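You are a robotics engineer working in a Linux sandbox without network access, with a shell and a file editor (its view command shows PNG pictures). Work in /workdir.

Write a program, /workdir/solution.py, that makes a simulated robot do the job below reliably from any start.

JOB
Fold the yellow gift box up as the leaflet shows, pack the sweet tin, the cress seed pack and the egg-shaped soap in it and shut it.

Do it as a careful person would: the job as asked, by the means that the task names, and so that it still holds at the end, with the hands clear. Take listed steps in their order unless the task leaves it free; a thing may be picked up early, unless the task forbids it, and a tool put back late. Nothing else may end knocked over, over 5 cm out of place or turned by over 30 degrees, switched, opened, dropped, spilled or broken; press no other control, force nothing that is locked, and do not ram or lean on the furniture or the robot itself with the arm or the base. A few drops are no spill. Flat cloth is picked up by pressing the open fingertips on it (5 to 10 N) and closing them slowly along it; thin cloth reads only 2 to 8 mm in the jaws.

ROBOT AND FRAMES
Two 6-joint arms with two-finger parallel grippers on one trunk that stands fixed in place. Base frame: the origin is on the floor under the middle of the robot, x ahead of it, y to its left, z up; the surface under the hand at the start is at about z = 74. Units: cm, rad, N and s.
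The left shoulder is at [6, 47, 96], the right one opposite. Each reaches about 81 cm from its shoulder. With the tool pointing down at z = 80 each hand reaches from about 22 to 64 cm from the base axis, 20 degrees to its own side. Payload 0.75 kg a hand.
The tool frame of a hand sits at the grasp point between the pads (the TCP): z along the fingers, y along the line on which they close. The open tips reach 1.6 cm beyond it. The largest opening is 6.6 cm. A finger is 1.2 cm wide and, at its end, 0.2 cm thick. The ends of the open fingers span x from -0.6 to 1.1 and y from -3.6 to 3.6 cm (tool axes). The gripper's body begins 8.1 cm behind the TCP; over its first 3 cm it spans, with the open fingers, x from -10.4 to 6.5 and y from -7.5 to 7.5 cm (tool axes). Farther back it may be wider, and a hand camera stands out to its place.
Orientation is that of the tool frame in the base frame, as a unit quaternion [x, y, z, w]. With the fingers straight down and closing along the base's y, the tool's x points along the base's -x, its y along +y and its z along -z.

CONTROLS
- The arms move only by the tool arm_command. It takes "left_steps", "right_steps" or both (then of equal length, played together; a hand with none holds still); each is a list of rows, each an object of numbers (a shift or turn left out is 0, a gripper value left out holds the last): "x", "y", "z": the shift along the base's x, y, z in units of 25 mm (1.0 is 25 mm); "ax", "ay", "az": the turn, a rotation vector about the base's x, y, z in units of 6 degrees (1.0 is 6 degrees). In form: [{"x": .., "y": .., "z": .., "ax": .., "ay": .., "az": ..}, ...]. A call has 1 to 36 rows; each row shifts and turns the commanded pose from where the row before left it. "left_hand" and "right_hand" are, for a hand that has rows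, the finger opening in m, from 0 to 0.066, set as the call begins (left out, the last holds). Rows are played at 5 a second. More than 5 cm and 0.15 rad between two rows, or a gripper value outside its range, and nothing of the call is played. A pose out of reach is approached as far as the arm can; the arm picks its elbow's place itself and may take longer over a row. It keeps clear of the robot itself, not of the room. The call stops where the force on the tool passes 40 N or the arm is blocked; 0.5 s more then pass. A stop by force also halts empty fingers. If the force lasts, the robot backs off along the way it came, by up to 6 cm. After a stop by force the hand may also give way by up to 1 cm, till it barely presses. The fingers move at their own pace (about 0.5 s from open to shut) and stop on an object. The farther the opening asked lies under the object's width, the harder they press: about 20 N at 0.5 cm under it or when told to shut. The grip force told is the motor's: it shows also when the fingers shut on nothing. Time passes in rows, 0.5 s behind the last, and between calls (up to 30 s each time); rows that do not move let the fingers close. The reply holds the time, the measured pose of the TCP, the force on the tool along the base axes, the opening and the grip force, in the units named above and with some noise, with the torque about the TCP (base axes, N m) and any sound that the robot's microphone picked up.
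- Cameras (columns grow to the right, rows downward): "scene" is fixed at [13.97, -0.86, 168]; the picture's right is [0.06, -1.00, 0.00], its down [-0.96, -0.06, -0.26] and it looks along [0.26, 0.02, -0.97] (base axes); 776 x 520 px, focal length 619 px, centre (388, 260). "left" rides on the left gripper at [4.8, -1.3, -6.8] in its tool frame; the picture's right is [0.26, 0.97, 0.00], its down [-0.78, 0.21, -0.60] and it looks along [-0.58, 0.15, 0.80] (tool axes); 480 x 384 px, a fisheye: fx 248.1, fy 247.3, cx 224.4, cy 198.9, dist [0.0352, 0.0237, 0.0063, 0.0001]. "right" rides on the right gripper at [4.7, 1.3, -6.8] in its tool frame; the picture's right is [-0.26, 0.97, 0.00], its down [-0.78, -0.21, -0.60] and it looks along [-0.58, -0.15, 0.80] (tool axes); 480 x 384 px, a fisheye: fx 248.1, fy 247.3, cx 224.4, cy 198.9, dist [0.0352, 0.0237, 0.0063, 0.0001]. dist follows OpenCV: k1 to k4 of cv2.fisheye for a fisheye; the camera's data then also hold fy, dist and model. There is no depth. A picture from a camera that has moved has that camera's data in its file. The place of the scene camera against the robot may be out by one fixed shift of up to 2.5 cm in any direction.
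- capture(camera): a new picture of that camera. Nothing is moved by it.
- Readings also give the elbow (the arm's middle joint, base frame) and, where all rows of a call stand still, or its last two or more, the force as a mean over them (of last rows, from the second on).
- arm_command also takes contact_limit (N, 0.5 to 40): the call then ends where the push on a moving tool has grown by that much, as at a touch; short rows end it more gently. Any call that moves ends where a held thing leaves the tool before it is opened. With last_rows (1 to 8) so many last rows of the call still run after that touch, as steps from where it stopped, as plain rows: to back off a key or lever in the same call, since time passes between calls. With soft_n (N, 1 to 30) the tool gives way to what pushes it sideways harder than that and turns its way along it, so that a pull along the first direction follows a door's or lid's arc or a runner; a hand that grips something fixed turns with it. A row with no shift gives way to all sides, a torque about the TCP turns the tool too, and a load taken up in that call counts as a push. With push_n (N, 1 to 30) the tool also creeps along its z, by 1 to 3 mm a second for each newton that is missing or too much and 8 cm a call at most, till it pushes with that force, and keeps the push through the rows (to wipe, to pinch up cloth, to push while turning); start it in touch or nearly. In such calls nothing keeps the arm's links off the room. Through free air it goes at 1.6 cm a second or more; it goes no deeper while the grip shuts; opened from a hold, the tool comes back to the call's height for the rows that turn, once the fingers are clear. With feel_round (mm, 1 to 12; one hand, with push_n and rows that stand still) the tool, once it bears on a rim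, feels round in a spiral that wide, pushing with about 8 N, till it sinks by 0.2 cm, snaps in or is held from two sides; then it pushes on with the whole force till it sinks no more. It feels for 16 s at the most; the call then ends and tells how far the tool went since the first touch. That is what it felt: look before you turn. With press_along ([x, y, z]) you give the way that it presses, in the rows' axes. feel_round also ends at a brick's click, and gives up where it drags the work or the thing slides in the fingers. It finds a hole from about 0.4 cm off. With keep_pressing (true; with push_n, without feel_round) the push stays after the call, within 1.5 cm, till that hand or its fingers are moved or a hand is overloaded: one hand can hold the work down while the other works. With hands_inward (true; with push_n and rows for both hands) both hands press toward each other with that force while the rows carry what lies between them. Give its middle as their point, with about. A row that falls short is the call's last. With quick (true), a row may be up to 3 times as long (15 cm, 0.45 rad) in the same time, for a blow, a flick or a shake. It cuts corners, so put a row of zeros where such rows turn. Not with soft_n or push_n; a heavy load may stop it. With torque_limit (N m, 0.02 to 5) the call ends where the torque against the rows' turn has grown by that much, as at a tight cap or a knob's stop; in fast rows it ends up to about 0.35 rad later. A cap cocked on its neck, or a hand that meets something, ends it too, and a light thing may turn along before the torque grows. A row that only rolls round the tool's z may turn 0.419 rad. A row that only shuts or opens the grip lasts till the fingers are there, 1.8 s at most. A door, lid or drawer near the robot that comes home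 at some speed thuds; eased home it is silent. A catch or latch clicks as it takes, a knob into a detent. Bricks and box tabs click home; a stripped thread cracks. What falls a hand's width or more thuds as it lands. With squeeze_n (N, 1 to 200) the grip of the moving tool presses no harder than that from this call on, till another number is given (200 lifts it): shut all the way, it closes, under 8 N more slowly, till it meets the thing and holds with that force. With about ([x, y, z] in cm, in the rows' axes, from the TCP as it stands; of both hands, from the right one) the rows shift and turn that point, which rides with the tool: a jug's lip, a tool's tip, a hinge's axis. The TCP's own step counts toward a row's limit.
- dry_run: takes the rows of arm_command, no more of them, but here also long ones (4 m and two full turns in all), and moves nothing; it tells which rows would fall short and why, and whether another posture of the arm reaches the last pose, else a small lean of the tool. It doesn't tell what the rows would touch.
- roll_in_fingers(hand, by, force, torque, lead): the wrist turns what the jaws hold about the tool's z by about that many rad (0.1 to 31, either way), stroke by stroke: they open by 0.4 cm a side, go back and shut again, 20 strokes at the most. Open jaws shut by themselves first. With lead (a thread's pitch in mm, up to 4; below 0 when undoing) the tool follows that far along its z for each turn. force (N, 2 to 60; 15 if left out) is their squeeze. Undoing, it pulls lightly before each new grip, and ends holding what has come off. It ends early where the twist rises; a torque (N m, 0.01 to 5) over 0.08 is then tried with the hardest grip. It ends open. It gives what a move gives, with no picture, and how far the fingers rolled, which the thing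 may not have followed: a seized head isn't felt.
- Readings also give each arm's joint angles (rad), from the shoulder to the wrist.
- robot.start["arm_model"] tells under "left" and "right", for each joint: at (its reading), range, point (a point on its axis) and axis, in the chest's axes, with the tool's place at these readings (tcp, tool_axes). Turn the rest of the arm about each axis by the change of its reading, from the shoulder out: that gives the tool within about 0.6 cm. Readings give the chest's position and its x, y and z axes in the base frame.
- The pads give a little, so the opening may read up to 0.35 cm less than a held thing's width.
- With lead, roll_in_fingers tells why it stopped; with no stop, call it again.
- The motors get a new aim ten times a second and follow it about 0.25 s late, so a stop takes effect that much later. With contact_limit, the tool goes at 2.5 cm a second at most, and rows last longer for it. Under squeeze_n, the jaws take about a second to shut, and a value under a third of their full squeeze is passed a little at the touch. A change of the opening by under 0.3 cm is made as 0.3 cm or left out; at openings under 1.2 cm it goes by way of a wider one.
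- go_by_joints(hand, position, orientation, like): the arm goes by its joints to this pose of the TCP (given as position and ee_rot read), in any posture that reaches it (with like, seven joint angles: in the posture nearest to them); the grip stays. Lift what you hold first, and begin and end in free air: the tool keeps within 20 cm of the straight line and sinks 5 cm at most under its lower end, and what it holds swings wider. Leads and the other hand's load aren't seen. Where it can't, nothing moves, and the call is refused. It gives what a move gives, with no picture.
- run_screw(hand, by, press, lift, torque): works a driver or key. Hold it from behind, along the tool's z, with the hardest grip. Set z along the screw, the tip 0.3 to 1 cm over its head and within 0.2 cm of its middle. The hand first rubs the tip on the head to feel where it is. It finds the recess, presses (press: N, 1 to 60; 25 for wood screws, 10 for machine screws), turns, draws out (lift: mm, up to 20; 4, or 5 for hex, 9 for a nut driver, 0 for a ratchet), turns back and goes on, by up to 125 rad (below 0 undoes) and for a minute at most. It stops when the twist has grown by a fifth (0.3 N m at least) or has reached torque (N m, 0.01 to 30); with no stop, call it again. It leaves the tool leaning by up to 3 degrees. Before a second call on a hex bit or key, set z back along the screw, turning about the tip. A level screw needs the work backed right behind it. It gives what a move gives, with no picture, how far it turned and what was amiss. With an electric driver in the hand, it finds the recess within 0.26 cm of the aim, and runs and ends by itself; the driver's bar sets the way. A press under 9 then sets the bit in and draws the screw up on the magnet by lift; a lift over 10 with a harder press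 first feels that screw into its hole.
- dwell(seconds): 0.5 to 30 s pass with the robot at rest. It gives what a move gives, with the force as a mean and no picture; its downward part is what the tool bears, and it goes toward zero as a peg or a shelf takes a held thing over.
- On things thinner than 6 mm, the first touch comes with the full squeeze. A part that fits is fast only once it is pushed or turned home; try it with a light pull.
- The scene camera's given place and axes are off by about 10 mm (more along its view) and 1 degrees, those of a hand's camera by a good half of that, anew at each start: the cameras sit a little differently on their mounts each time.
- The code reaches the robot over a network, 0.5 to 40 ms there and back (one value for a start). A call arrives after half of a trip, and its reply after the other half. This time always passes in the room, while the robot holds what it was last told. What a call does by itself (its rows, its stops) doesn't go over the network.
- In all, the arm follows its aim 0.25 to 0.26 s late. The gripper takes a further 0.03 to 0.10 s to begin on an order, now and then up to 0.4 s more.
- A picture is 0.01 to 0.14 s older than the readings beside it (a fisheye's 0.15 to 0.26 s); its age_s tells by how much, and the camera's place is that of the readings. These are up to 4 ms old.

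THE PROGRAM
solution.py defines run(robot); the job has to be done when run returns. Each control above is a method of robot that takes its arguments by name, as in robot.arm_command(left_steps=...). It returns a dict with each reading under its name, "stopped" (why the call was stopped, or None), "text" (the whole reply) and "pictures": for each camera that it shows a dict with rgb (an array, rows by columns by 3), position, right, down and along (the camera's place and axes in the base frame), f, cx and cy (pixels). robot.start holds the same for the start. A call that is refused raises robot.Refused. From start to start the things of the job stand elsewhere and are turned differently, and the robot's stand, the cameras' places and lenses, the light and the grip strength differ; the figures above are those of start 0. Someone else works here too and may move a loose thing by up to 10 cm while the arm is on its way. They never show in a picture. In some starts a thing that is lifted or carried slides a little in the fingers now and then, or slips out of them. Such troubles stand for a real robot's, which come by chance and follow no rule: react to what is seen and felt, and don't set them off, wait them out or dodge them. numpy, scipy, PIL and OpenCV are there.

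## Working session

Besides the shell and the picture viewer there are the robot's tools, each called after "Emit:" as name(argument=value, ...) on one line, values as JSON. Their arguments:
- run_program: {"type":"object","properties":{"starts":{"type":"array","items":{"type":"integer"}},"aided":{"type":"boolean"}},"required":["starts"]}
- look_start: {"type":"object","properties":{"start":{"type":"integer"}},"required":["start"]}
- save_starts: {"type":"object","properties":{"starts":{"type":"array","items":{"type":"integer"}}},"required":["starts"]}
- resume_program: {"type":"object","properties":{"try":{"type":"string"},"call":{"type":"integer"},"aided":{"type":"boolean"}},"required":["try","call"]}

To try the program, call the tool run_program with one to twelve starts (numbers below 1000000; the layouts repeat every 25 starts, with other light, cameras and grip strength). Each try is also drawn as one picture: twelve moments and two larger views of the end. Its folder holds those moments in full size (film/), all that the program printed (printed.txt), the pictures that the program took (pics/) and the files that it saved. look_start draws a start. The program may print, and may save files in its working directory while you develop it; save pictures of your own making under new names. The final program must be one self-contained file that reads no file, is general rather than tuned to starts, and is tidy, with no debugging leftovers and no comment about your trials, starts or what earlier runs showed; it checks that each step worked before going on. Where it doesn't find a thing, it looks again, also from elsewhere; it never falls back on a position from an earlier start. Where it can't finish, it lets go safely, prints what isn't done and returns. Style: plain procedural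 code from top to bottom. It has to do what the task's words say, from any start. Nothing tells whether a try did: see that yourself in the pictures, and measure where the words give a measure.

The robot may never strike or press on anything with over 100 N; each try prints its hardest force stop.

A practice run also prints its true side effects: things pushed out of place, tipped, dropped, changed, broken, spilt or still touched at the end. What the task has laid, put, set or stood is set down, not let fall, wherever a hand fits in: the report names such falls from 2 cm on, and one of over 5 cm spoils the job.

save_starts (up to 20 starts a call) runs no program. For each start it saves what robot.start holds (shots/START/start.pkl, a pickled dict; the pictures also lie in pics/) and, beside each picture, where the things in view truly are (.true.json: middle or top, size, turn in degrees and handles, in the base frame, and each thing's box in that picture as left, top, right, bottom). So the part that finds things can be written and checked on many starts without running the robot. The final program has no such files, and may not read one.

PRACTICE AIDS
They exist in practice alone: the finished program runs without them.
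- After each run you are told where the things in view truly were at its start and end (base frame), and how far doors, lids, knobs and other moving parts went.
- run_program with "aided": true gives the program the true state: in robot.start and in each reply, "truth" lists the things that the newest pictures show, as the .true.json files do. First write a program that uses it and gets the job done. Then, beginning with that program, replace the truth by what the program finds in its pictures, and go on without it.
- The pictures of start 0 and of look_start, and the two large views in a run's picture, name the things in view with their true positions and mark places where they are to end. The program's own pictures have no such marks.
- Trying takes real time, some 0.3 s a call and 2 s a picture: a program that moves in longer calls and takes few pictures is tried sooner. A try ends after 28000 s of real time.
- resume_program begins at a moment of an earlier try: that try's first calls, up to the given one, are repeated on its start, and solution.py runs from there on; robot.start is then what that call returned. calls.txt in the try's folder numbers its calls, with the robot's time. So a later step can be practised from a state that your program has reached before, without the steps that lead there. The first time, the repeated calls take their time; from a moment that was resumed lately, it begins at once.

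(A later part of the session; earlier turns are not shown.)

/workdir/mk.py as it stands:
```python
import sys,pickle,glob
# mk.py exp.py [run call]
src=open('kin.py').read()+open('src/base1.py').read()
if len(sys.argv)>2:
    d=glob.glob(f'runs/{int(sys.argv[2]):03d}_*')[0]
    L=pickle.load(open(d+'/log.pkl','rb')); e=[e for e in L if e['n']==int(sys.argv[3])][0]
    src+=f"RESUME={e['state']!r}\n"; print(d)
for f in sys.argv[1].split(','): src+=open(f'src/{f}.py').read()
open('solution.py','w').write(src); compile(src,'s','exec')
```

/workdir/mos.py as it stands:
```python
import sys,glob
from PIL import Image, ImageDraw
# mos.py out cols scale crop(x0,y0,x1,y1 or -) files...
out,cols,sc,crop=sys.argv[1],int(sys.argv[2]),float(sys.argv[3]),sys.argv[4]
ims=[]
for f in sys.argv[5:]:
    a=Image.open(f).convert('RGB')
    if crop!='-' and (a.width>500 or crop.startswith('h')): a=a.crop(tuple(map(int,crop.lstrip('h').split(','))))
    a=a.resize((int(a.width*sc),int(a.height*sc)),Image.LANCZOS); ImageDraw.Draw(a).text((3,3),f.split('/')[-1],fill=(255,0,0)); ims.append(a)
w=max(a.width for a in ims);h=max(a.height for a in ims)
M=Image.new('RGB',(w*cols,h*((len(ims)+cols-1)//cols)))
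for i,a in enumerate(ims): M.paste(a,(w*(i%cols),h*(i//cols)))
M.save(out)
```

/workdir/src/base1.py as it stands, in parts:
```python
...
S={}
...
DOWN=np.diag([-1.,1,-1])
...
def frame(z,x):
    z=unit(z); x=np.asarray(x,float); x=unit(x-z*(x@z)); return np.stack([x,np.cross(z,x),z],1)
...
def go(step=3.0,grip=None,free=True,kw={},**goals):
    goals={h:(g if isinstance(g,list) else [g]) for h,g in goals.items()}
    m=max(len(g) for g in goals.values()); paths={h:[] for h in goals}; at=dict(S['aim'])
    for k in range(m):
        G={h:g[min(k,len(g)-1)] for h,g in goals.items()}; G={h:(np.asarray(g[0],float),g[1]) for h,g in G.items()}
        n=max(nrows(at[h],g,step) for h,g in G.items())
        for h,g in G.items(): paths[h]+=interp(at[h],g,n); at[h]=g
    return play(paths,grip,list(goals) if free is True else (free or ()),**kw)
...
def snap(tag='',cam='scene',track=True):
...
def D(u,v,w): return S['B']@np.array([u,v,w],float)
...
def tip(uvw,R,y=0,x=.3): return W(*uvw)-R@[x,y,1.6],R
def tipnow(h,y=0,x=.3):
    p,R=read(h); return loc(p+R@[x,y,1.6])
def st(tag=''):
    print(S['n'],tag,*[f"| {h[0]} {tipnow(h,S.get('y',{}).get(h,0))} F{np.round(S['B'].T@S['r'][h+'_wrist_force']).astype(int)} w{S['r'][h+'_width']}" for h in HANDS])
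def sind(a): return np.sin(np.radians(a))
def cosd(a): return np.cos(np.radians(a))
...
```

View /workdir/pics/a.png

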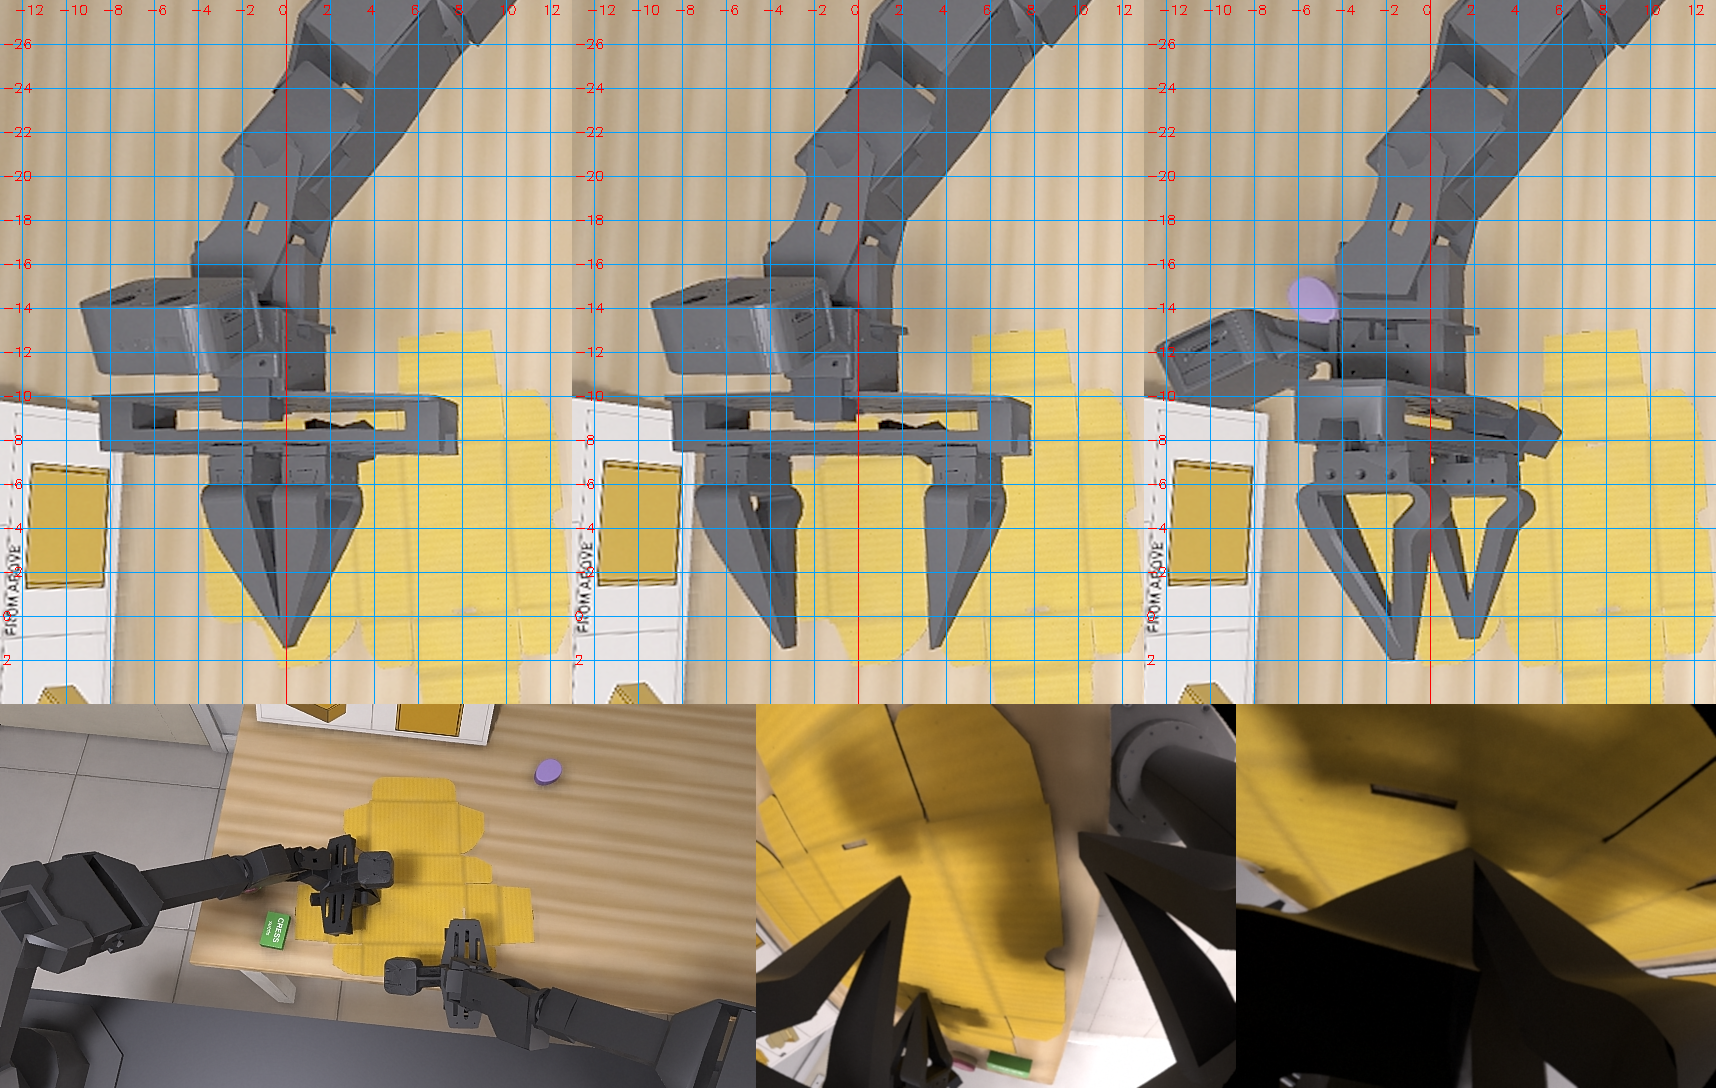

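```bash
cd /workdir; cat > src/e5.py <<'E'
def main(robot):
    go(left=([30,30,100],DOWN),right=([34,-30,100],DOWN))
    snap('a')
    RL=frame(D(sind(30),0,-cosd(30)),D(-1,0,0))
    go(left=tip((-6,0,3),RL),grip={'left':6.6}); snap('above')
    go(left=tip((-6,0,1.5),RL))
    go(left=tip((-6,0,-.5),RL),step=.5,free=0); snap('press',track=0)
    go(left=tip((-6,5,-.5),RL),step=.7,free=0); snap('drag')
    RR=frame(D(0,sind(20),-cosd(20)),D(1,0,0))
    y=3.3*np.sign(RR[:,1]@D(0,-1,0)); S['y']={'right':y}
    go(right=tip((7,-11,4),RR,y));  go(right=tip((7,-11,1.5),RR,y))
    for w in (.6,.3,0,-.3):
        go(right=tip((7,-11,w),RR,y),step=1,free=0); st(f'w{w}')
    for v in (-10.5,-10,-9.5,-9):
        go(right=tip((7,v,-.1),RR,y),step=.5,free=0); snap(f'v{v}',cam='right',track=0)
    for a in (5,10,20,30,45,60):
        go(right=tip((7,-5.11-4.2*cosd(a),4.2*sind(a)),RR,y),step=.5,free=0); snap(f'a{a}',cam='right',track=0)
    go(right=tip((7,-11,4),RR,y),step=.5,free=0);
    snap('end'); robot.dwell(seconds=10); snap('later')
E
python3 mk.py e5
```

```text
(no output)
```

Emit:
run_program(starts=[17], aided=true)

```text
start 17: the program ran to its end; ended at 39 s after 39 calls; force stops 0; side effects: gift box is still touched; picture: runs/008_start17/film.png
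truly, at the start (base frame, cm): yellow gift box middle [36.4, -0.5, 74.1], turned -85.0 degrees; sweet tin middle [39.4, 26.7, 74.9], turned -29.0 degrees; yellow gift box inside top [36.8, -0.5, 74.2], turned -85.0 degrees; cress seed pack middle [31.3, 20.9, 74.9], turned 175.0 degrees; egg-shaped soap middle [64.7, -22.3, 74.9], turned 48.0 degrees; yellow gift box left inner wall middle [34.9, 16.2, 74.1], turned to -0.0 degrees (shut 90.0, open 0.0); yellow gift box left wall top middle [35.1, 13.5, 74.1], turned to -0.0 degrees (shut 90.0, open 0.0); yellow gift box left outer wall middle [35.4, 10.7, 74.1], turned to -0.0 degrees (shut 90.0, open 0.0); yellow gift box left front ear middle [27.9, 9.3, 74.1], turned to -0.0 degrees (shut 90.0, open 0.0); yellow gift box left back ear middle [42.9, 10.7, 74.1], turned to 0.0 degrees (shut 90.0, open 0.0); yellow gift box right front ear middle [29.8, -11.7, 74.1], turned to -0.0 degrees (shut 90.0, open 0.0); yellow gift box front wall middle [28.7, -1.2, 74.1], turned to 0.0 degrees (shut 90.0, open 0.0); yellow gift box right outer wall middle [37.4, -11.6, 74.1], turned to -0.0 degrees (shut 90.0, open 0.0); yellow gift box right wall top middle [37.6, -14.5, 74.1], turned to -0.0 degrees (shut 90.0, open 0.0); yellow gift box right inner wall middle [37.9, -17.2, 74.1], turned to -0.0 degrees (shut 90.0, open 0.0); yellow gift box left lid wing middle [50.9, 10.5, 74.1], turned to 0.0 degrees (shut 90.0, open 0.0)
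truly, at the end (base frame, cm): yellow gift box middle [41.1, -0.9, 74.1], turned -83.0 degrees; sweet tin middle [39.4, 26.7, 74.9], turned -29.0 degrees; yellow gift box inside top [41.5, -0.8, 74.2], turned -83.0 degrees; cress seed pack middle [31.3, 20.9, 74.9], turned 175.0 degrees; egg-shaped soap middle [64.7, -22.3, 74.9], turned 48.0 degrees; yellow gift box left outer wall middle [39.8, 10.2, 74.1], turned to 0.0 degrees (shut 90.0, open 0.0); yellow gift box left wall top middle [39.5, 13.1, 74.1], turned to 0.0 degrees (shut 90.0, open 0.0); yellow gift box right front ear middle [34.9, -12.2, 74.1], turned to -0.0 degrees (shut 90.0, open 0.0); yellow gift box left back ear middle [47.4, 10.5, 74.1], turned to 0.0 degrees (shut 90.0, open 0.0); yellow gift box left front ear middle [32.4, 8.7, 74.1], turned to 0.0 degrees (shut 90.0, open 0.0); yellow gift box front wall middle [33.5, -1.8, 74.1], turned to 0.3 degrees (shut 90.0, open 0.0); yellow gift box back wall middle [48.8, 0.0, 74.1], turned to -0.0 degrees (shut 90.0, open 0.0); yellow gift box left inner wall middle [39.2, 15.8, 74.1], turned to 0.0 degrees (shut 90.0, open 0.0); yellow gift box right outer wall middle [42.4, -12.0, 74.1], turned to 0.1 degrees (shut 90.0, open 0.0); yellow gift box right wall top middle [42.8, -14.8, 74.1], turned to -0.0 degrees (shut 90.0, open 0.0); yellow gift box right inner wall middle [43.1, -17.6, 74.1], turned to 0.0 degrees (shut 90.0, open 0.0)
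truly, parts that move: yellow gift box left inner wall turns from 90 (shut) to 0 (open) degrees: -0 at the start, -0 to -0 on the way, 0 at the end; yellow gift box left wall top turns from 90 (shut) to 0 (open) degrees: -0 at the start, -0 to -0 on the way, 0 at the end; yellow gift box left outer wall turns from 90 (shut) to 0 (open) degrees: -0 at the start, -0 to -0 on the way, 0 at the end; yellow gift box left front ear turns from 90 (shut) to 0 (open) degrees: -0 at the start, -0 to -0 on the way, 0 at the end; yellow gift box left back ear turns from 90 (shut) to 0 (open) degrees: 0 at the start, 0 to 0 on the way, 0 at the end; yellow gift box right front ear turns from 90 (shut) to 0 (open) degrees: -0 at the start, -0 to -0 on the way, -0 at the end; yellow gift box front wall turns from 90 (shut) to 0 (open) degrees: 0 at the start, 0 to 0.3 on the way, 0.3 at the end; yellow gift box right outer wall turns from 90 (shut) to 0 (open) degrees: -0 at the start, -0 to 0.2 on the way, 0.1 at the end
2 a (36.4, -0.5, 74.1, -85.0, 0)  | l [-30.82  -4.    24.59] F[5 5 2] w6.59 | r [29.23 -5.09 24.64] F[-4  8  2] w6.59
4 above (36.4, -0.5, 74.1, -85.0, 0)  | l [-6.   -0.03  2.91] F[-6 -5  5] w6.59 | r [29.28 -5.12 24.59] F[-4  7  1] w6.59
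7 press (36.7, -0.9, 74.1, -84.0, 0)  | l [-5.41  0.19  0.46] F[-10  -5  15] w6.59 | r [29.3  -5.14 24.58] F[-3  7  0] w6.59
9 drag (40.3, -1.2, 74.1, -86.0, 0)  | l [-6.04  0.38  0.44] F[ -5 -10  10] w6.59 | r [28.42 -8.49 24.58] F[-3  7  1] w6.59
12 w0.6 | l [-6.01  0.48  0.43] F[-3 -8  9] w6.59 | r [  6.86 -11.05   0.52] F[-2  1  3] w6.59
13 w0.3 | l [-6.02  0.5   0.43] F[-4 -8  9] w6.59 | r [  6.86 -11.02   0.25] F[-1  2  4] w6.59
14 w0 | l [-6.02  0.51  0.43] F[-4 -8  8] w6.59 | r [  6.91 -11.04   0.01] F[-2  2  4] w6.59
15 w-0.3 | l [-6.04  0.5   0.44] F[-3 -8  8] w6.59 | r [  6.92 -11.07  -0.04] F[-3  1  8] w6.59
17 v-10.5 (40.4, -1.2, 74.1, -86.0, 0)  | l [-6.05  0.51  0.44] F[-4 -7  9] w6.59 | r [  6.94 -11.07  -0.04] F[10 -8  6] w6.59
19 v-10 (40.4, -1.2, 74.1, -86.0, 0)  | l [-6.06  0.53  0.44] F[-2 -8  9] w6.59 | r [  6.83 -10.92  -0.04] F[ 11 -11   8] w6.59
21 v-9.5 (40.5, -1.2, 74.1, -86.0, 0)  | l [-6.06  0.54  0.44] F[-3 -8  8] w6.59 | r [  6.64 -10.33  -0.04] F[ 8 -8  4] w6.59
23 v-9 (41.0, -0.9, 74.1, -83.0, 0)  | l [-6.2   0.82  0.44] F[-2 -7  8] w6.59 | r [ 6.77 -9.31 -0.04] F[ 8 -8  4] w6.59
25 a5 (41.1, -0.9, 74.1, -83.0, 0)  | l [-6.2   0.83  0.44] F[-3 -6  9] w6.59 | r [ 7.  -9.4  0.2] F[-9  6 -7] w6.59
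27 a10 (41.1, -0.9, 74.1, -83.0, 0)  | l [-6.2   0.83  0.44] F[-3 -5 10] w6.59 | r [ 7.1  -9.5   0.51] F[-4  1 -6] w6.59
29 a20 (41.1, -0.9, 74.1, -83.0, 0)  | l [-6.2   0.84  0.44] F[-2 -7  9] w6.59 | r [ 6.94 -9.27  1.21] F[ 0 -2 -6] w6.59
31 a30 (41.1, -0.9, 74.1, -83.0, 0)  | l [-6.2   0.84  0.44] F[-2 -6  8] w6.59 | r [ 7.01 -8.9   1.82] F[ 0  0 -6] w6.59
33 a45 (41.1, -0.9, 74.1, -83.0, 0)  | l [-6.2   0.85  0.44] F[-2 -6  9] w6.59 | r [ 7.03 -8.16  2.79] F[ 1  0 -6] w6.59
35 a60 (41.1, -0.9, 74.1, -83.0, 0)  | l [-6.2   0.85  0.44] F[-2 -5  9] w6.59 | r [ 7.04 -7.35  3.42] F[ 1 -1 -6] w6.59
37 end (41.1, -0.9, 74.1, -83.0, 0)  | l [-5.94  0.36  0.44] F[-3 -5  8] w6.59 | r [  6.56 -12.07   3.85] F[-9  7 -5] w6.59
38 later (41.1, -0.9, 74.1, -83.0, 0)  | l [-5.94  0.36  0.44] F[-3 -5  8] w6.59 | r [  6.56 -12.07   3.85] F[-9  7 -5] w6.59
..
```

```bash
cd /workdir; cat > src/e6.py <<'E'
def main(robot):
    snap('a')
    RR=frame(D(0,sind(20),-cosd(20)),D(1,0,0))
    RL=S['aim']['left'][1]
    y=3.3*np.sign(RR[:,1]@D(0,-1,0)); S['y']={'right':y}
    go(left=(S['aim']['left'][0]-[0,0,.7],RL),free=0)
    for tilt,u in ((20,7),(8,7),(32,7)):
        RR=frame(D(0,sind(tilt),-cosd(tilt)),D(1,0,0))
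        go(right=tip((u,-11,4),RR,y));  go(right=tip((u,-11.5,1.5),RR,y))
        go(right=[tip((u,-11,-.1),RR,y),tip((u,-9.6,-.05),RR,y)],step=.4,free=0); snap('in',cam='right',track=0)
        go(right=[tip((u,-8.6,.6),RR,y)],step=.2,free=0); snap('up',cam='right',track=0)
        if S['A']['F']>3: break
        go(right=tip((u,-10,4),RR,y)); snap('fail')
    else: return
    for a in (15,30,45):
        go(right=tip((7,-5.11-3.2*cosd(a),3.6*sind(a)),RR,y),step=.5,free=0); snap(f'a{a}',cam='right',track=0)
    go(right=tip((7,-12,3),RR,y),step=.5,free=0);
    snap('end'); robot.dwell(seconds=10); snap('later')
E
python3 mk.py e6 8 9
```

```text
runs/008_start17
```

Emit:
resume_program(try="008_start17", call=9, aided=true)

```text
start 17: the program ran to its end; ended at 34 s after 26 calls; force stops 0; side effects: gift box is still touched; picture: runs/009_start17/film.png
truly, at the start (base frame, cm): yellow gift box middle [36.4, -0.5, 74.1], turned -85.0 degrees; sweet tin middle [39.4, 26.7, 74.9], turned -29.0 degrees; yellow gift box inside top [36.8, -0.5, 74.2], turned -85.0 degrees; cress seed pack middle [31.3, 20.9, 74.9], turned 175.0 degrees; egg-shaped soap middle [64.7, -22.3, 74.9], turned 48.0 degrees; yellow gift box left inner wall middle [34.9, 16.2, 74.1], turned to -0.0 degrees (shut 90.0, open 0.0); yellow gift box left wall top middle [35.1, 13.5, 74.1], turned to -0.0 degrees (shut 90.0, open 0.0); yellow gift box left outer wall middle [35.4, 10.7, 74.1], turned to -0.0 degrees (shut 90.0, open 0.0); yellow gift box left front ear middle [27.9, 9.3, 74.1], turned to -0.0 degrees (shut 90.0, open 0.0); yellow gift box left back ear middle [42.9, 10.7, 74.1], turned to 0.0 degrees (shut 90.0, open 0.0); yellow gift box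 right front ear middle [29.8, -11.7, 74.1], turned to -0.0 degrees (shut 90.0, open 0.0); yellow gift box front wall middle [28.7, -1.2, 74.1], turned to 0.0 degrees (shut 90.0, open 0.0); yellow gift box right outer wall middle [37.4, -11.6, 74.1], turned to -0.0 degrees (shut 90.0, open 0.0); yellow gift box right wall top middle [37.6, -14.5, 74.1], turned to -0.0 degrees (shut 90.0, open 0.0); yellow gift box right inner wall middle [37.9, -17.2, 74.1], turned to -0.0 degrees (shut 90.0, open 0.0); yellow gift box left lid wing middle [50.9, 10.5, 74.1], turned to 0.0 degrees (shut 90.0, open 0.0)
truly, at the end (base frame, cm): yellow gift box middle [41.7, -1.2, 74.1], turned -82.0 degrees; sweet tin middle [39.4, 26.7, 74.9], turned -29.0 degrees; yellow gift box inside top [42.0, -1.1, 74.2], turned -82.0 degrees; cress seed pack middle [31.3, 20.9, 74.9], turned 175.0 degrees; egg-shaped soap middle [64.7, -22.3, 74.9], turned 48.0 degrees; yellow gift box left outer wall middle [40.0, 9.9, 74.1], turned to 0.0 degrees (shut 90.0, open 0.0); yellow gift box left wall top middle [39.6, 12.7, 74.1], turned to 0.0 degrees (shut 90.0, open 0.0); yellow gift box right front ear middle [35.7, -12.7, 74.1], turned to 0.0 degrees (shut 90.0, open 0.0); yellow gift box left back ear middle [47.6, 10.4, 74.1], turned to 0.1 degrees (shut 90.0, open 0.0); yellow gift box left front ear middle [32.7, 8.2, 74.1], turned to 0.0 degrees (shut 90.0, open 0.0); yellow gift box front wall middle [34.1, -2.3, 74.1], turned to 0.0 degrees (shut 90.0, open 0.0); yellow gift box back wall middle [49.3, 0.0, 74.1], turned to 0.0 degrees (shut 90.0, open 0.0); yellow gift box left inner wall middle [39.2, 15.4, 74.1], turned to 0.0 degrees (shut 90.0, open 0.0); yellow gift box right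 outer wall middle [43.3, -12.2, 74.1], turned to 0.2 degrees (shut 90.0, open 0.0); yellow gift box right wall top middle [43.7, -15.0, 74.1], turned to -0.0 degrees (shut 90.0, open 0.0); yellow gift box right inner wall middle [44.1, -17.8, 74.1], turned to 0.0 degrees (shut 90.0, open 0.0)
truly, parts that move: yellow gift box left inner wall turns from 90 (shut) to 0 (open) degrees: -0 at the start, -0 to -0 on the way, 0 at the end; yellow gift box left wall top turns from 90 (shut) to 0 (open) degrees: -0 at the start, -0 to -0 on the way, 0 at the end; yellow gift box left outer wall turns from 90 (shut) to 0 (open) degrees: -0 at the start, -0 to -0 on the way, 0 at the end; yellow gift box left front ear turns from 90 (shut) to 0 (open) degrees: -0 at the start, -0 to -0 on the way, 0 at the end; yellow gift box left back ear turns from 90 (shut) to 0 (open) degrees: 0 at the start, 0 to 0.1 on the way, 0.1 at the end; yellow gift box right front ear turns from 90 (shut) to 0 (open) degrees: -0 at the start, -0 to -0 on the way, 0 at the end; yellow gift box front wall turns from 90 (shut) to 0 (open) degrees: 0 at the start, 0 to 0.3 on the way, 0 at the end; yellow gift box right outer wall turns from 90 (shut) to 0 (open) degrees: -0 at the start, -0 to 0.3 on the way, 0.2 at the end
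10 a (40.3, -1.2, 74.1, -86.0, 0)  | l [-6.04  0.38  0.44] F[ -5 -10  10] w6.59 | r [28.42 -8.49 24.58] F[-3  7  1] w6.59
15 in (40.7, -1.4, 74.1, -86.0, 0)  | l [-5.8   0.8   0.39] F[-6 -8 16] w6.59 | r [  6.63 -10.36  -0.04] F[ 9 -9  6] w6.59
17 up (40.9, -1.4, 74.1, -85.0, 0)  | l [-5.75  0.88  0.44] F[-3 -4 16] w6.59 | r [ 7.02 -8.67  0.54] F[ 5 -4  0] w6.59
19 fail (40.9, -1.4, 74.1, -85.0, 0)  | l [-5.98  0.41  0.44] F[-3 -4 17] w6.59 | r [  6.66 -10.64   3.87] F[-9  6 -5] w6.59
23 in (41.1, -1.4, 74.1, -85.0, 0)  | l [-5.96  0.52  0.45] F[-3 -4 14] w6.59 | r [  6.63 -10.14  -0.08] F[ 8 -9  3] w6.59
25 up (41.2, -1.4, 74.1, -84.0, 0)  | l [-5.96  0.57  0.45] F[-1 -5 14] w6.59 | r [ 6.91 -8.8   0.51] F[ 7 -7  2] w6.59
27 fail (41.2, -1.4, 74.1, -84.0, 0)  | l [-5.98  0.38  0.45] F[-3 -5 14] w6.59 | r [  6.56 -10.73   3.8 ] F[-7  8 -5] w6.59
31 in (41.5, -1.3, 74.1, -83.0, 0)  | l [-6.    0.46  0.44] F[-2 -4 14] w6.59 | r [ 6.64 -9.96  0.04] F[ 6 -7  6] w6.59
33 up (41.6, -1.2, 74.1, -82.0, 0)  | l [-6.04  0.55  0.43] F[-2 -5 14] w6.59 | r [ 6.97 -8.61  0.48] F[ 1 -1 -6] w6.59
35 fail (41.7, -1.2, 74.1, -82.0, 0)  | l [-5.89  0.24  0.44] F[-2 -4 15] w6.59 | r [  6.66 -10.6    3.92] F[-7  5 -6] w6.59
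..
```

```bash
cd /workdir; ls runs/009_start17/pics/*right.png; python3 mos.py pics/a.png 3 4 h270,80,400,200 $(ls runs/009_start17/pics/*right.png | tail -6)
```

```text
runs/009_start17/pics/018_right.png
runs/009_start17/pics/020_right.png
runs/009_start17/pics/026_right.png
runs/009_start17/pics/029_right.png
runs/009_start17/pics/035_right.png
runs/009_start17/pics/038_right.png
```

View /workdir/pics/a.png

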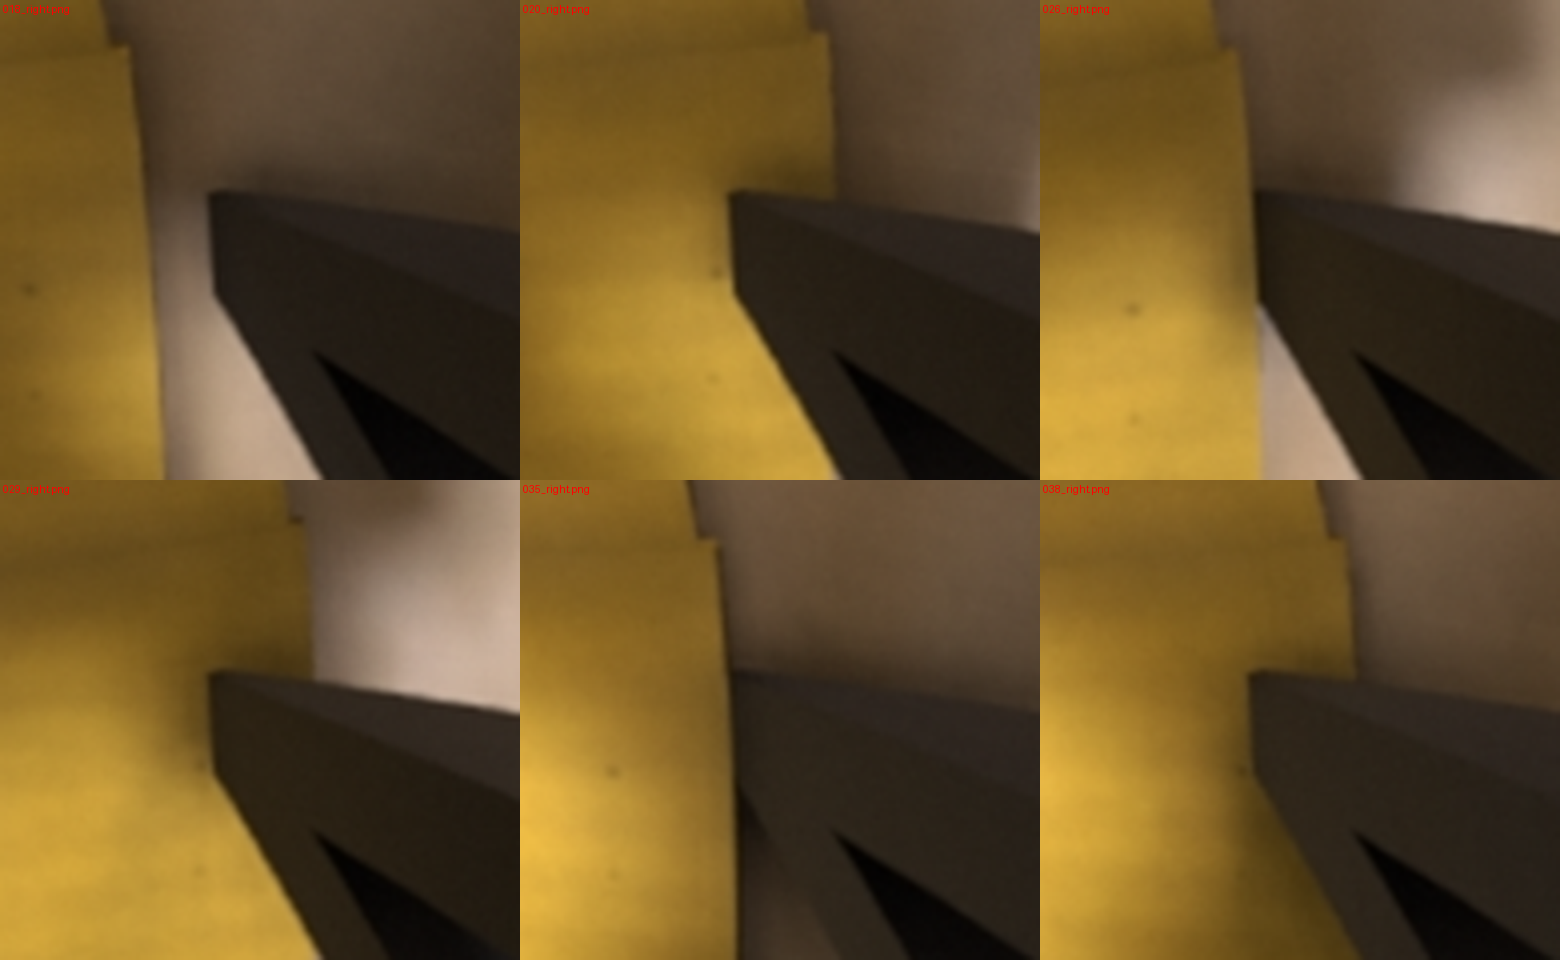

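```bash
cd /workdir; cat > src/e6.py <<'E'
def main(robot):
    snap('a')
    RL=frame(D(sind(38),0,-cosd(38)),D(-1,0,0))
    go(left=[tip((-6,0,3),RL),tip((1,1,2),RL)]); go(left=tip((1,1,-.8),RL),step=.5,free=0); snap('held')
    RR=frame(D(0,sind(20),-cosd(20)),D(1,0,0))
    y=3.3*np.sign(RR[:,1]@D(0,-1,0)); S['y']={'right':y}
    for tilt,u in ((20,2.2),(8,2.2),(32,2.2)):
        RR=frame(D(0,sind(tilt),-cosd(tilt)),D(1,0,0))
        go(right=tip((u,-11,4),RR,y));  go(right=tip((u,-11.5,1.5),RR,y))
        go(right=[tip((u,-10.8,-.1),RR,y),tip((u,-8.2,-.15),RR,y)],step=.4,free=0); snap('in',cam='right',track=0)
        for w in (0,.2,.4,.7,1.2):
            go(right=[tip((u,-8.1+w*.7,w),RR,y)],step=.2,free=0); snap(f'up{w}',cam='right',track=0)
            if tipnow('right',y)[2]>.3 and S['A']['F']<1: break
        if S['A']['F']>3: break
        go(right=tip((u,-10,4),RR,y)); snap('fail')
    else: return
    for a in (30,45):
        go(right=tip((u,-5.11-3.2*cosd(a),3.6*sind(a)),RR,y),step=.5,free=0); snap(f'a{a}',cam='right',track=0)
    go(right=tip((u,-12,3),RR,y),step=.5,free=0);
    snap('end'); robot.dwell(seconds=10); snap('later')
E
python3 mk.py e6 8 9
```

```text
runs/008_start17
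```

Emit:
resume_program(try="008_start17", call=9, aided=true)

```text
start 17: the program ran to its end; ended at 44 s after 46 calls; force stops 0; side effects: gift box is still touched; picture: runs/010_start17/film.png
truly, at the start (base frame, cm): yellow gift box middle [36.4, -0.5, 74.1], turned -85.0 degrees; sweet tin middle [39.4, 26.7, 74.9], turned -29.0 degrees; yellow gift box inside top [36.8, -0.5, 74.2], turned -85.0 degrees; cress seed pack middle [31.3, 20.9, 74.9], turned 175.0 degrees; egg-shaped soap middle [64.7, -22.3, 74.9], turned 48.0 degrees; yellow gift box left inner wall middle [34.9, 16.2, 74.1], turned to -0.0 degrees (shut 90.0, open 0.0); yellow gift box left wall top middle [35.1, 13.5, 74.1], turned to -0.0 degrees (shut 90.0, open 0.0); yellow gift box left outer wall middle [35.4, 10.7, 74.1], turned to -0.0 degrees (shut 90.0, open 0.0); yellow gift box left front ear middle [27.9, 9.3, 74.1], turned to -0.0 degrees (shut 90.0, open 0.0); yellow gift box left back ear middle [42.9, 10.7, 74.1], turned to 0.0 degrees (shut 90.0, open 0.0); yellow gift box right front ear middle [29.8, -11.7, 74.1], turned to -0.0 degrees (shut 90.0, open 0.0); yellow gift box front wall middle [28.7, -1.2, 74.1], turned to 0.0 degrees (shut 90.0, open 0.0); yellow gift box right outer wall middle [37.4, -11.6, 74.1], turned to -0.0 degrees (shut 90.0, open 0.0); yellow gift box right wall top middle [37.6, -14.5, 74.1], turned to -0.0 degrees (shut 90.0, open 0.0); yellow gift box right inner wall middle [37.9, -17.2, 74.1], turned to -0.0 degrees (shut 90.0, open 0.0); yellow gift box left lid wing middle [50.9, 10.5, 74.1], turned to 0.0 degrees (shut 90.0, open 0.0)
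truly, at the end (base frame, cm): yellow gift box middle [42.5, -1.6, 74.1], turned -83.0 degrees; yellow gift box inside top [42.9, -1.5, 74.2], turned -83.0 degrees; cress seed pack middle [31.3, 20.9, 74.9], turned 175.0 degrees; egg-shaped soap middle [64.7, -22.3, 74.9], turned 48.0 degrees; yellow gift box front wall middle [34.9, -2.6, 74.1], turned to 0.0 degrees (shut 90.0, open 0.0); yellow gift box back wall middle [50.1, -0.6, 74.1], turned to -0.0 degrees (shut 90.0, open 0.0); yellow gift box right outer wall middle [43.9, -12.7, 74.1], turned to 0.2 degrees (shut 90.0, open 0.0); yellow gift box right front ear middle [36.4, -13.0, 74.1], turned to 0.1 degrees (shut 90.0, open 0.0); yellow gift box left outer wall middle [41.1, 9.5, 74.1], turned to 0.0 degrees (shut 90.0, open 0.0); yellow gift box left front ear middle [33.7, 7.9, 74.1], turned to 0.0 degrees (shut 90.0, open 0.0); yellow gift box right back ear middle [51.3, -11.1, 74.1], turned to 0.4 degrees (shut 90.0, open 0.0); yellow gift box right wall top middle [44.3, -15.5, 74.1], turned to -0.0 degrees (shut 90.0, open 0.0); yellow gift box left back ear middle [48.6, 9.8, 74.1], turned to 0.1 degrees (shut 90.0, open 0.0); yellow gift box left wall top middle [40.7, 12.3, 74.1], turned to 0.0 degrees (shut 90.0, open 0.0); yellow gift box right inner wall middle [44.6, -18.2, 74.1], turned to 0.0 degrees (shut 90.0, open 0.0); yellow gift box lid middle [57.7, 0.4, 74.1], turned to 0.0 degrees (shut 90.0, open 0.0)
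truly, parts that move: yellow gift box left inner wall turns from 90 (shut) to 0 (open) degrees: -0 at the start, -0 to -0 on the way, 0 at the end; yellow gift box left wall top turns from 90 (shut) to 0 (open) degrees: -0 at the start, -0 to -0 on the way, 0 at the end; yellow gift box left outer wall turns from 90 (shut) to 0 (open) degrees: -0 at the start, -0 to 0.4 on the way, 0 at the end; yellow gift box left front ear turns from 90 (shut) to 0 (open) degrees: -0 at the start, -0 to -0 on the way, 0 at the end; yellow gift box left back ear turns from 90 (shut) to 0 (open) degrees: 0 at the start, 0 to 0.1 on the way, 0.1 at the end; yellow gift box right front ear turns from 90 (shut) to 0 (open) degrees: -0 at the start, -0 to 0.1 on the way, 0.1 at the end; yellow gift box front wall turns from 90 (shut) to 0 (open) degrees: 0 at the start, 0 to 0.3 on the way, 0 at the end; yellow gift box right outer wall turns from 90 (shut) to 0 (open) degrees: -0 at the start, -0 to 0.2 on the way, 0.2 at the end
10 a (40.3, -1.2, 74.1, -86.0, 0)  | l [-6.04  0.38  0.44] F[ -5 -10  10] w6.59 | r [28.42 -8.49 24.58] F[-3  7  1] w6.59
13 held (40.8, -1.7, 74.1, -86.0, 0)  | l [1.14 0.79 0.55] F[-10  -8  13] w6.59 | r [27.91 -8.97 24.57] F[-3  5  1] w6.59
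17 in (41.9, -1.4, 74.1, -84.0, 0)  | l [0.87 1.77 0.57] F[-5 -2 10] w6.57 | r [ 1.55 -9.2  -0.06] F[ 13 -12   8] w6.59
19 up0 (42.0, -1.4, 74.1, -84.0, 0)  | l [0.87 1.79 0.58] F[-6 -2 11] w6.57 | r [ 1.58 -9.16 -0.05] F[ 5 -9  3] w6.59
21 up0.2 (42.0, -1.4, 74.1, -84.0, 0)  | l [0.87 1.86 0.59] F[-5 -2 10] w6.57 | r [ 1.6  -9.11 -0.01] F[-1 -4 -2] w6.59
23 up0.4 (42.0, -1.4, 74.1, -84.0, 0)  | l [0.88 1.88 0.6 ] F[-4 -2  9] w6.57 | r [ 1.59 -9.12  0.03] F[-3 -3 -5] w6.59
25 up0.7 (42.0, -1.4, 74.1, -84.0, 0)  | l [0.88 1.88 0.6 ] F[-5 -1  9] w6.57 | r [ 2.3  -7.48  0.46] F[ 1 -1 -6] w6.59
27 fail (42.0, -1.4, 74.1, -84.0, 0)  | l [1.12 0.62 0.6 ] F[-4 -2 10] w6.57 | r [  1.88 -11.4    3.86] F[-10   7  -6] w6.59
31 in (42.8, -1.0, 74.1, -83.0, 0)  | l [0.82 1.16 0.56] F[-4  1 10] w6.55 | r [ 1.89 -9.52 -0.11] F[ 14 -16   7] w6.59
33 up0 (42.9, -1.0, 74.1, -83.0, 0)  | l [0.79 1.22 0.56] F[-4  1  8] w6.55 | r [ 1.84 -9.37 -0.09] F[ 13 -16   4] w6.59
35 up0.2 (43.0, -1.0, 74.1, -82.0, 0)  | l [0.8  1.27 0.6 ] F[-4  1 10] w6.53 | r [ 1.85 -9.32 -0.  ] F[  6 -10   2] w6.59
37 up0.4 (43.1, -1.0, 74.1, -82.0, 0)  | l [0.79 1.31 0.62] F[-4  2  8] w6.53 | r [ 1.86 -9.09  0.1 ] F[ 10 -13   0] w6.51
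39 up0.7 (43.1, -1.0, 74.1, -82.0, 0)  | l [0.8  1.31 0.64] F[-3  1  8] w6.53 | r [ 1.92 -9.08  0.2 ] F[  8 -13  -4] w6.51
41 up1.2 (43.1, -1.0, 74.1, -82.0, 0)  | l [0.81 1.3  0.62] F[-3  0  9] w6.55 | r [ 2.51 -7.13  0.95] F[-2  1 -6] w6.59
43 fail (42.5, -1.4, 74.1, -82.0, 0)  | l [ 1.28 -0.16  0.65] F[-3 -1 10] w6.57 | r [  3.01 -10.36   2.84] F[-10  13 -11] w6.59
47 in (42.5, -1.6, 74.1, -83.0, 0)  | l [ 1.94 -1.58  0.55] F[-1 -2  8] w6.59 | r [ 1.41 -8.64  0.22] F[ 7 -8  5] w6.59
49 up0 (42.5, -1.6, 74.1, -83.0, 0)  | l [ 1.94 -1.58  0.55] F[-1 -2  8] w6.59 | r [ 1.97 -7.95  0.25] F[ 7 -4  1] w6.59
51 up0.2 (42.5, -1.6, 74.1, -83.0, 0)  | l [ 1.94 -1.58  0.55] F[-1 -3  9] w6.59 | r [ 2.1  -8.    0.24] F[ 0  0 -4] w6.59
53 up0.4 (42.5, -1.6, 74.1, -83.0, 0)  | l [ 1.94 -1.57  0.55] F[-1 -2  8] w6.59 | r [ 2.12 -7.78  0.45] F[-3  3 -5] w6.59
55 fail (42.5, -1.6, 74.1, -83.0, 0)  | l [ 1.77 -1.5   0.55] F[-1 -2  9] w6.59 | r [ 1.98 -9.78  3.84] F[-8  5 -6] w6.59
..
```

```bash
cd /workdir; cat > src/e6.py <<'E'
def main(robot):
    snap('a')
    RL=frame(D(sind(30),0,-cosd(30)),D(-1,0,0))
    RR=frame(D(-sind(20),0,-cosd(20)),D(0,-1,0))
    y=3.3*np.sign(RR[:,1]@D(1,0,0)); S['y']={'right':y}
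    for tilt in (3,12,40,58):
        go(left=[(S['aim']['left'][0]+[0,0,3],RL),tip((-3,0,2),RL)]); snap(); go(left=tip((-3.3,0,-1.2),RL),step=.5,free=0); snap(f'held {tilt}')
        v=2.2
        RR=frame(D(-sind(tilt),0,-cosd(tilt)),D(0,-1,0))
        go(right=tip((20.5,v,4),RR,y));  go(right=tip((20.5,v,1.5),RR,y))
        w0=.2*sind(tilt)-.2
        go(right=[tip((19.9,v,w0),RR,y),tip((17,v,w0-.1),RR,y)],step=.4,free=0); snap('in',cam='right',track=0)
        for w in (.2,.5,.7,1,1.4,2):
            go(right=[tip((17-w*.5,v,w0+w),RR,y)],step=.2,free=0); snap(f'up{w}',cam='right',track=0)
            if tipnow('right',y)[2]>.4 and S['A']['row']+S['A']['riw']<1: break
        go(right=tip((19,v,4),RR,y)); snap('out')
        if S['A']['row']+S['A']['riw']>3: break
    go(right=tip((23,v,4),RR,y)); snap('out')
E
python3 mk.py e6 8 9
```

```text
runs/008_start17
```

Emit:
resume_program(try="008_start17", call=9, aided=true)

```text
start 17: the program ran to its end; ended at 71 s after 89 calls; force stops 0; side effects: gift box is still touched; picture: runs/011_start17/film.png
truly, at the start (base frame, cm): yellow gift box middle [36.4, -0.5, 74.1], turned -85.0 degrees; sweet tin middle [39.4, 26.7, 74.9], turned -29.0 degrees; yellow gift box inside top [36.8, -0.5, 74.2], turned -85.0 degrees; cress seed pack middle [31.3, 20.9, 74.9], turned 175.0 degrees; egg-shaped soap middle [64.7, -22.3, 74.9], turned 48.0 degrees; yellow gift box left inner wall middle [34.9, 16.2, 74.1], turned to -0.0 degrees (shut 90.0, open 0.0); yellow gift box left wall top middle [35.1, 13.5, 74.1], turned to -0.0 degrees (shut 90.0, open 0.0); yellow gift box left outer wall middle [35.4, 10.7, 74.1], turned to -0.0 degrees (shut 90.0, open 0.0); yellow gift box left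 front ear middle [27.9, 9.3, 74.1], turned to -0.0 degrees (shut 90.0, open 0.0); yellow gift box left back ear middle [42.9, 10.7, 74.1], turned to 0.0 degrees (shut 90.0, open 0.0); yellow gift box right front ear middle [29.8, -11.7, 74.1], turned to -0.0 degrees (shut 90.0, open 0.0); yellow gift box front wall middle [28.7, -1.2, 74.1], turned to 0.0 degrees (shut 90.0, open 0.0); yellow gift box right outer wall middle [37.4, -11.6, 74.1], turned to -0.0 degrees (shut 90.0, open 0.0); yellow gift box right wall top middle [37.6, -14.5, 74.1], turned to -0.0 degrees (shut 90.0, open 0.0); yellow gift box right inner wall middle [37.9, -17.2, 74.1], turned to -0.0 degrees (shut 90.0, open 0.0); yellow gift box left lid wing middle [50.9, 10.5, 74.1], turned to 0.0 degrees (shut 90.0, open 0.0)
truly, at the end (base frame, cm): yellow gift box middle [41.4, -0.9, 74.1], turned -83.0 degrees; sweet tin middle [39.4, 26.7, 74.9], turned -29.0 degrees; yellow gift box inside top [41.8, -0.9, 74.2], turned -83.0 degrees; cress seed pack middle [31.3, 20.9, 74.9], turned 175.0 degrees; egg-shaped soap middle [64.7, -22.3, 74.9], turned 48.0 degrees; yellow gift box left outer wall middle [40.0, 10.2, 74.1], turned to 0.0 degrees (shut 90.0, open 0.0); yellow gift box back wall middle [49.0, 0.0, 74.1], turned to -0.0 degrees (shut 90.0, open 0.0); yellow gift box front wall middle [33.8, -1.9, 74.1], turned to 0.3 degrees (shut 90.0, open 0.0); yellow gift box right inner wall middle [43.4, -17.6, 74.2], turned to 0.3 degrees (shut 90.0, open 0.0); yellow gift box left back ear middle [47.5, 10.4, 74.1], turned to 0.0 degrees (shut 90.0, open 0.0); yellow gift box left front ear middle [32.6, 8.6, 74.1], turned to 0.0 degrees (shut 90.0, open 0.0); yellow gift box left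 wall top middle [39.6, 13.0, 74.1], turned to 0.0 degrees (shut 90.0, open 0.0); yellow gift box right wall top middle [43.1, -14.9, 74.2], turned to 0.1 degrees (shut 90.0, open 0.0); yellow gift box left inner wall middle [39.3, 15.7, 74.1], turned to 0.0 degrees (shut 90.0, open 0.0); yellow gift box right outer wall middle [42.7, -12.1, 74.1], turned to 0.8 degrees (shut 90.0, open 0.0); yellow gift box right back ear middle [50.1, -10.5, 74.1], turned to 0.4 degrees (shut 90.0, open 0.0)
truly, parts that move: yellow gift box left inner wall turns from 90 (shut) to 0 (open) degrees: -0 at the start, -0 to -0 on the way, 0 at the end; yellow gift box left wall top turns from 90 (shut) to 0 (open) degrees: -0 at the start, -0 to -0 on the way, 0 at the end; yellow gift box left outer wall turns from 90 (shut) to 0 (open) degrees: -0 at the start, -0 to -0 on the way, 0 at the end; yellow gift box left front ear turns from 90 (shut) to 0 (open) degrees: -0 at the start, -0 to -0 on the way, 0 at the end; yellow gift box left back ear turns from 90 (shut) to 0 (open) degrees: 0 at the start, 0 to 0 on the way, 0 at the end; yellow gift box right front ear turns from 90 (shut) to 0 (open) degrees: -0 at the start, -0 to -0 on the way, -0 at the end; yellow gift box front wall turns from 90 (shut) to 0 (open) degrees: 0 at the start, 0 to 0.3 on the way, 0.3 at the end; yellow gift box right outer wall turns from 90 (shut) to 0 (open) degrees: -0 at the start, -0 to 14.9 on the way, 0.8 at the end
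1.48  4.  ] F[-5  8 -4] w6.59
60 in (41.3, -0.9, 74.1, -83.0, 0) riw=4 row=4 rwt=4 | l [-2.99  0.36  0.43] F[-3 -1 15] w6.59 | r [17.91  2.76  0.03] F[ 5 -8  3] w6.59
62 up0.2 (41.3, -0.9, 74.1, -83.0, 0) riw=4 row=8 rwt=4 | l [-2.99  0.37  0.44] F[-2 -1 13] w6.59 | r [17.08  2.22  0.09] F[ 1 -1 -6] w6.59
64 up0.5 (41.3, -0.9, 74.1, -83.0, 0) riw=5 row=9 rwt=5 | l [-2.99  0.37  0.44] F[-1 -1 13] w6.59 | r [16.87  2.2   0.34] F[ 2 -2 -7] w6.59
66 up0.7 (41.3, -0.9, 74.1, -83.0, 0) riw=5 row=10 rwt=6 | l [-2.98  0.36  0.44] F[-2 -1 13] w6.59 | r [16.73  2.26  0.62] F[ 0  1 -7] w6.59
68 up1 (41.3, -0.9, 74.1, -83.0, 0) riw=5 row=12 rwt=6 | l [-2.98  0.36  0.44] F[-2 -1 13] w6.59 | r [16.67  2.25  0.89] F[ 2  0 -7] w6.59
70 up1.4 (41.3, -0.9, 74.1, -83.0, 0) riw=6 row=13 rwt=7 | l [-2.98  0.37  0.44] F[-3 -1 14] w6.59 | r [16.51  2.27  1.34] F[ 0  1 -7] w6.59
72 up2 (41.3, -0.9, 74.1, -83.0, 0) riw=8 row=14 rwt=9 | l [-2.97  0.38  0.45] F[-2 -1 14] w6.59 | r [16.21  2.26  1.82] F[ 1 -1 -7] w6.59
74 out (41.3, -0.9, 74.1, -83.0, 0) row=1 | l [-2.98  0.28  0.45] F[-2 -1 13] w6.59 | r [18.93  2.14  4.02] F[-4 10 -6] w6.59
78 held 58 (41.3, -0.8, 74.1, -83.0, 0) row=1 | l [-2.78  0.1   0.45] F[-7 -4 15] w6.59 | r [19.09  2.05  4.05] F[-3 10 -5] w6.59
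82 in (41.3, -0.9, 74.1, -83.0, 0) riw=1 row=4 | l [-2.75  0.14  0.44] F[-5 -5 14] w6.59 | r [18.19  3.03  0.08] F[ 9 -8  8] w6.57
84 up0.2 (41.3, -0.9, 74.1, -83.0, 0) riw=2 row=7 rwt=2 | l [-2.74  0.14  0.45] F[-7 -4 15] w6.59 | r [16.68  2.34  0.14] F[-1  8 -8] w6.59
86 up0.5 (41.4, -0.9, 74.1, -83.0, 0) riw=2 row=8 rwt=2 | l [-2.73  0.17  0.45] F[-6 -4 15] w6.59 | r [16.67  2.39  0.34] F[-1  9 -9] w6.59
88 up0.7 (41.4, -0.9, 74.1, -83.0, 0) riw=2 row=9 rwt=3 | l [-2.73  0.17  0.45] F[-6 -4 14] w6.59 | r [16.64  2.39  0.6 ] F[-1  9 -8] w6.59
90 up1 (41.4, -0.9, 74.1, -83.0, 0) riw=3 row=9 rwt=3 | l [-2.73  0.17  0.45] F[-5 -5 15] w6.59 | r [16.6   2.28  0.85] F[ 0  9 -8] w6.59
92 up1.4 (41.4, -0.9, 74.1, -83.0, 0) riw=3 row=10 rwt=4 | l [-2.71  0.18  0.45] F[-5 -5 15] w6.59 | r [16.4   2.18  1.14] F[-1 10 -9] w6.59
94 up2 (41.4, -0.9, 74.1, -83.0, 0) riw=5 row=13 rwt=5 | l [-2.71  0.18  0.45] F[-4 -3 15] w6.59 | r [16.06  2.14  1.67] F[-1 10 -8] w6.59
96 out (41.4, -0.9, 74.1, -83.0, 0) riw=5 row=15 rwt=6 | l [-2.81  0.09  0.45] F[-6 -4 15] w6.59 | r [18.72  1.92  3.61] F[-1  9 -8] w6.59
98 out (41.4, -0.9, 74.1, -83.0, 0) row=1 | l [-2.81  0.09  0.45] F[-5 -5 14] w6.59 | r [22.77  2.18  3.76] F[-2 11 -7] w6.59
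..
```

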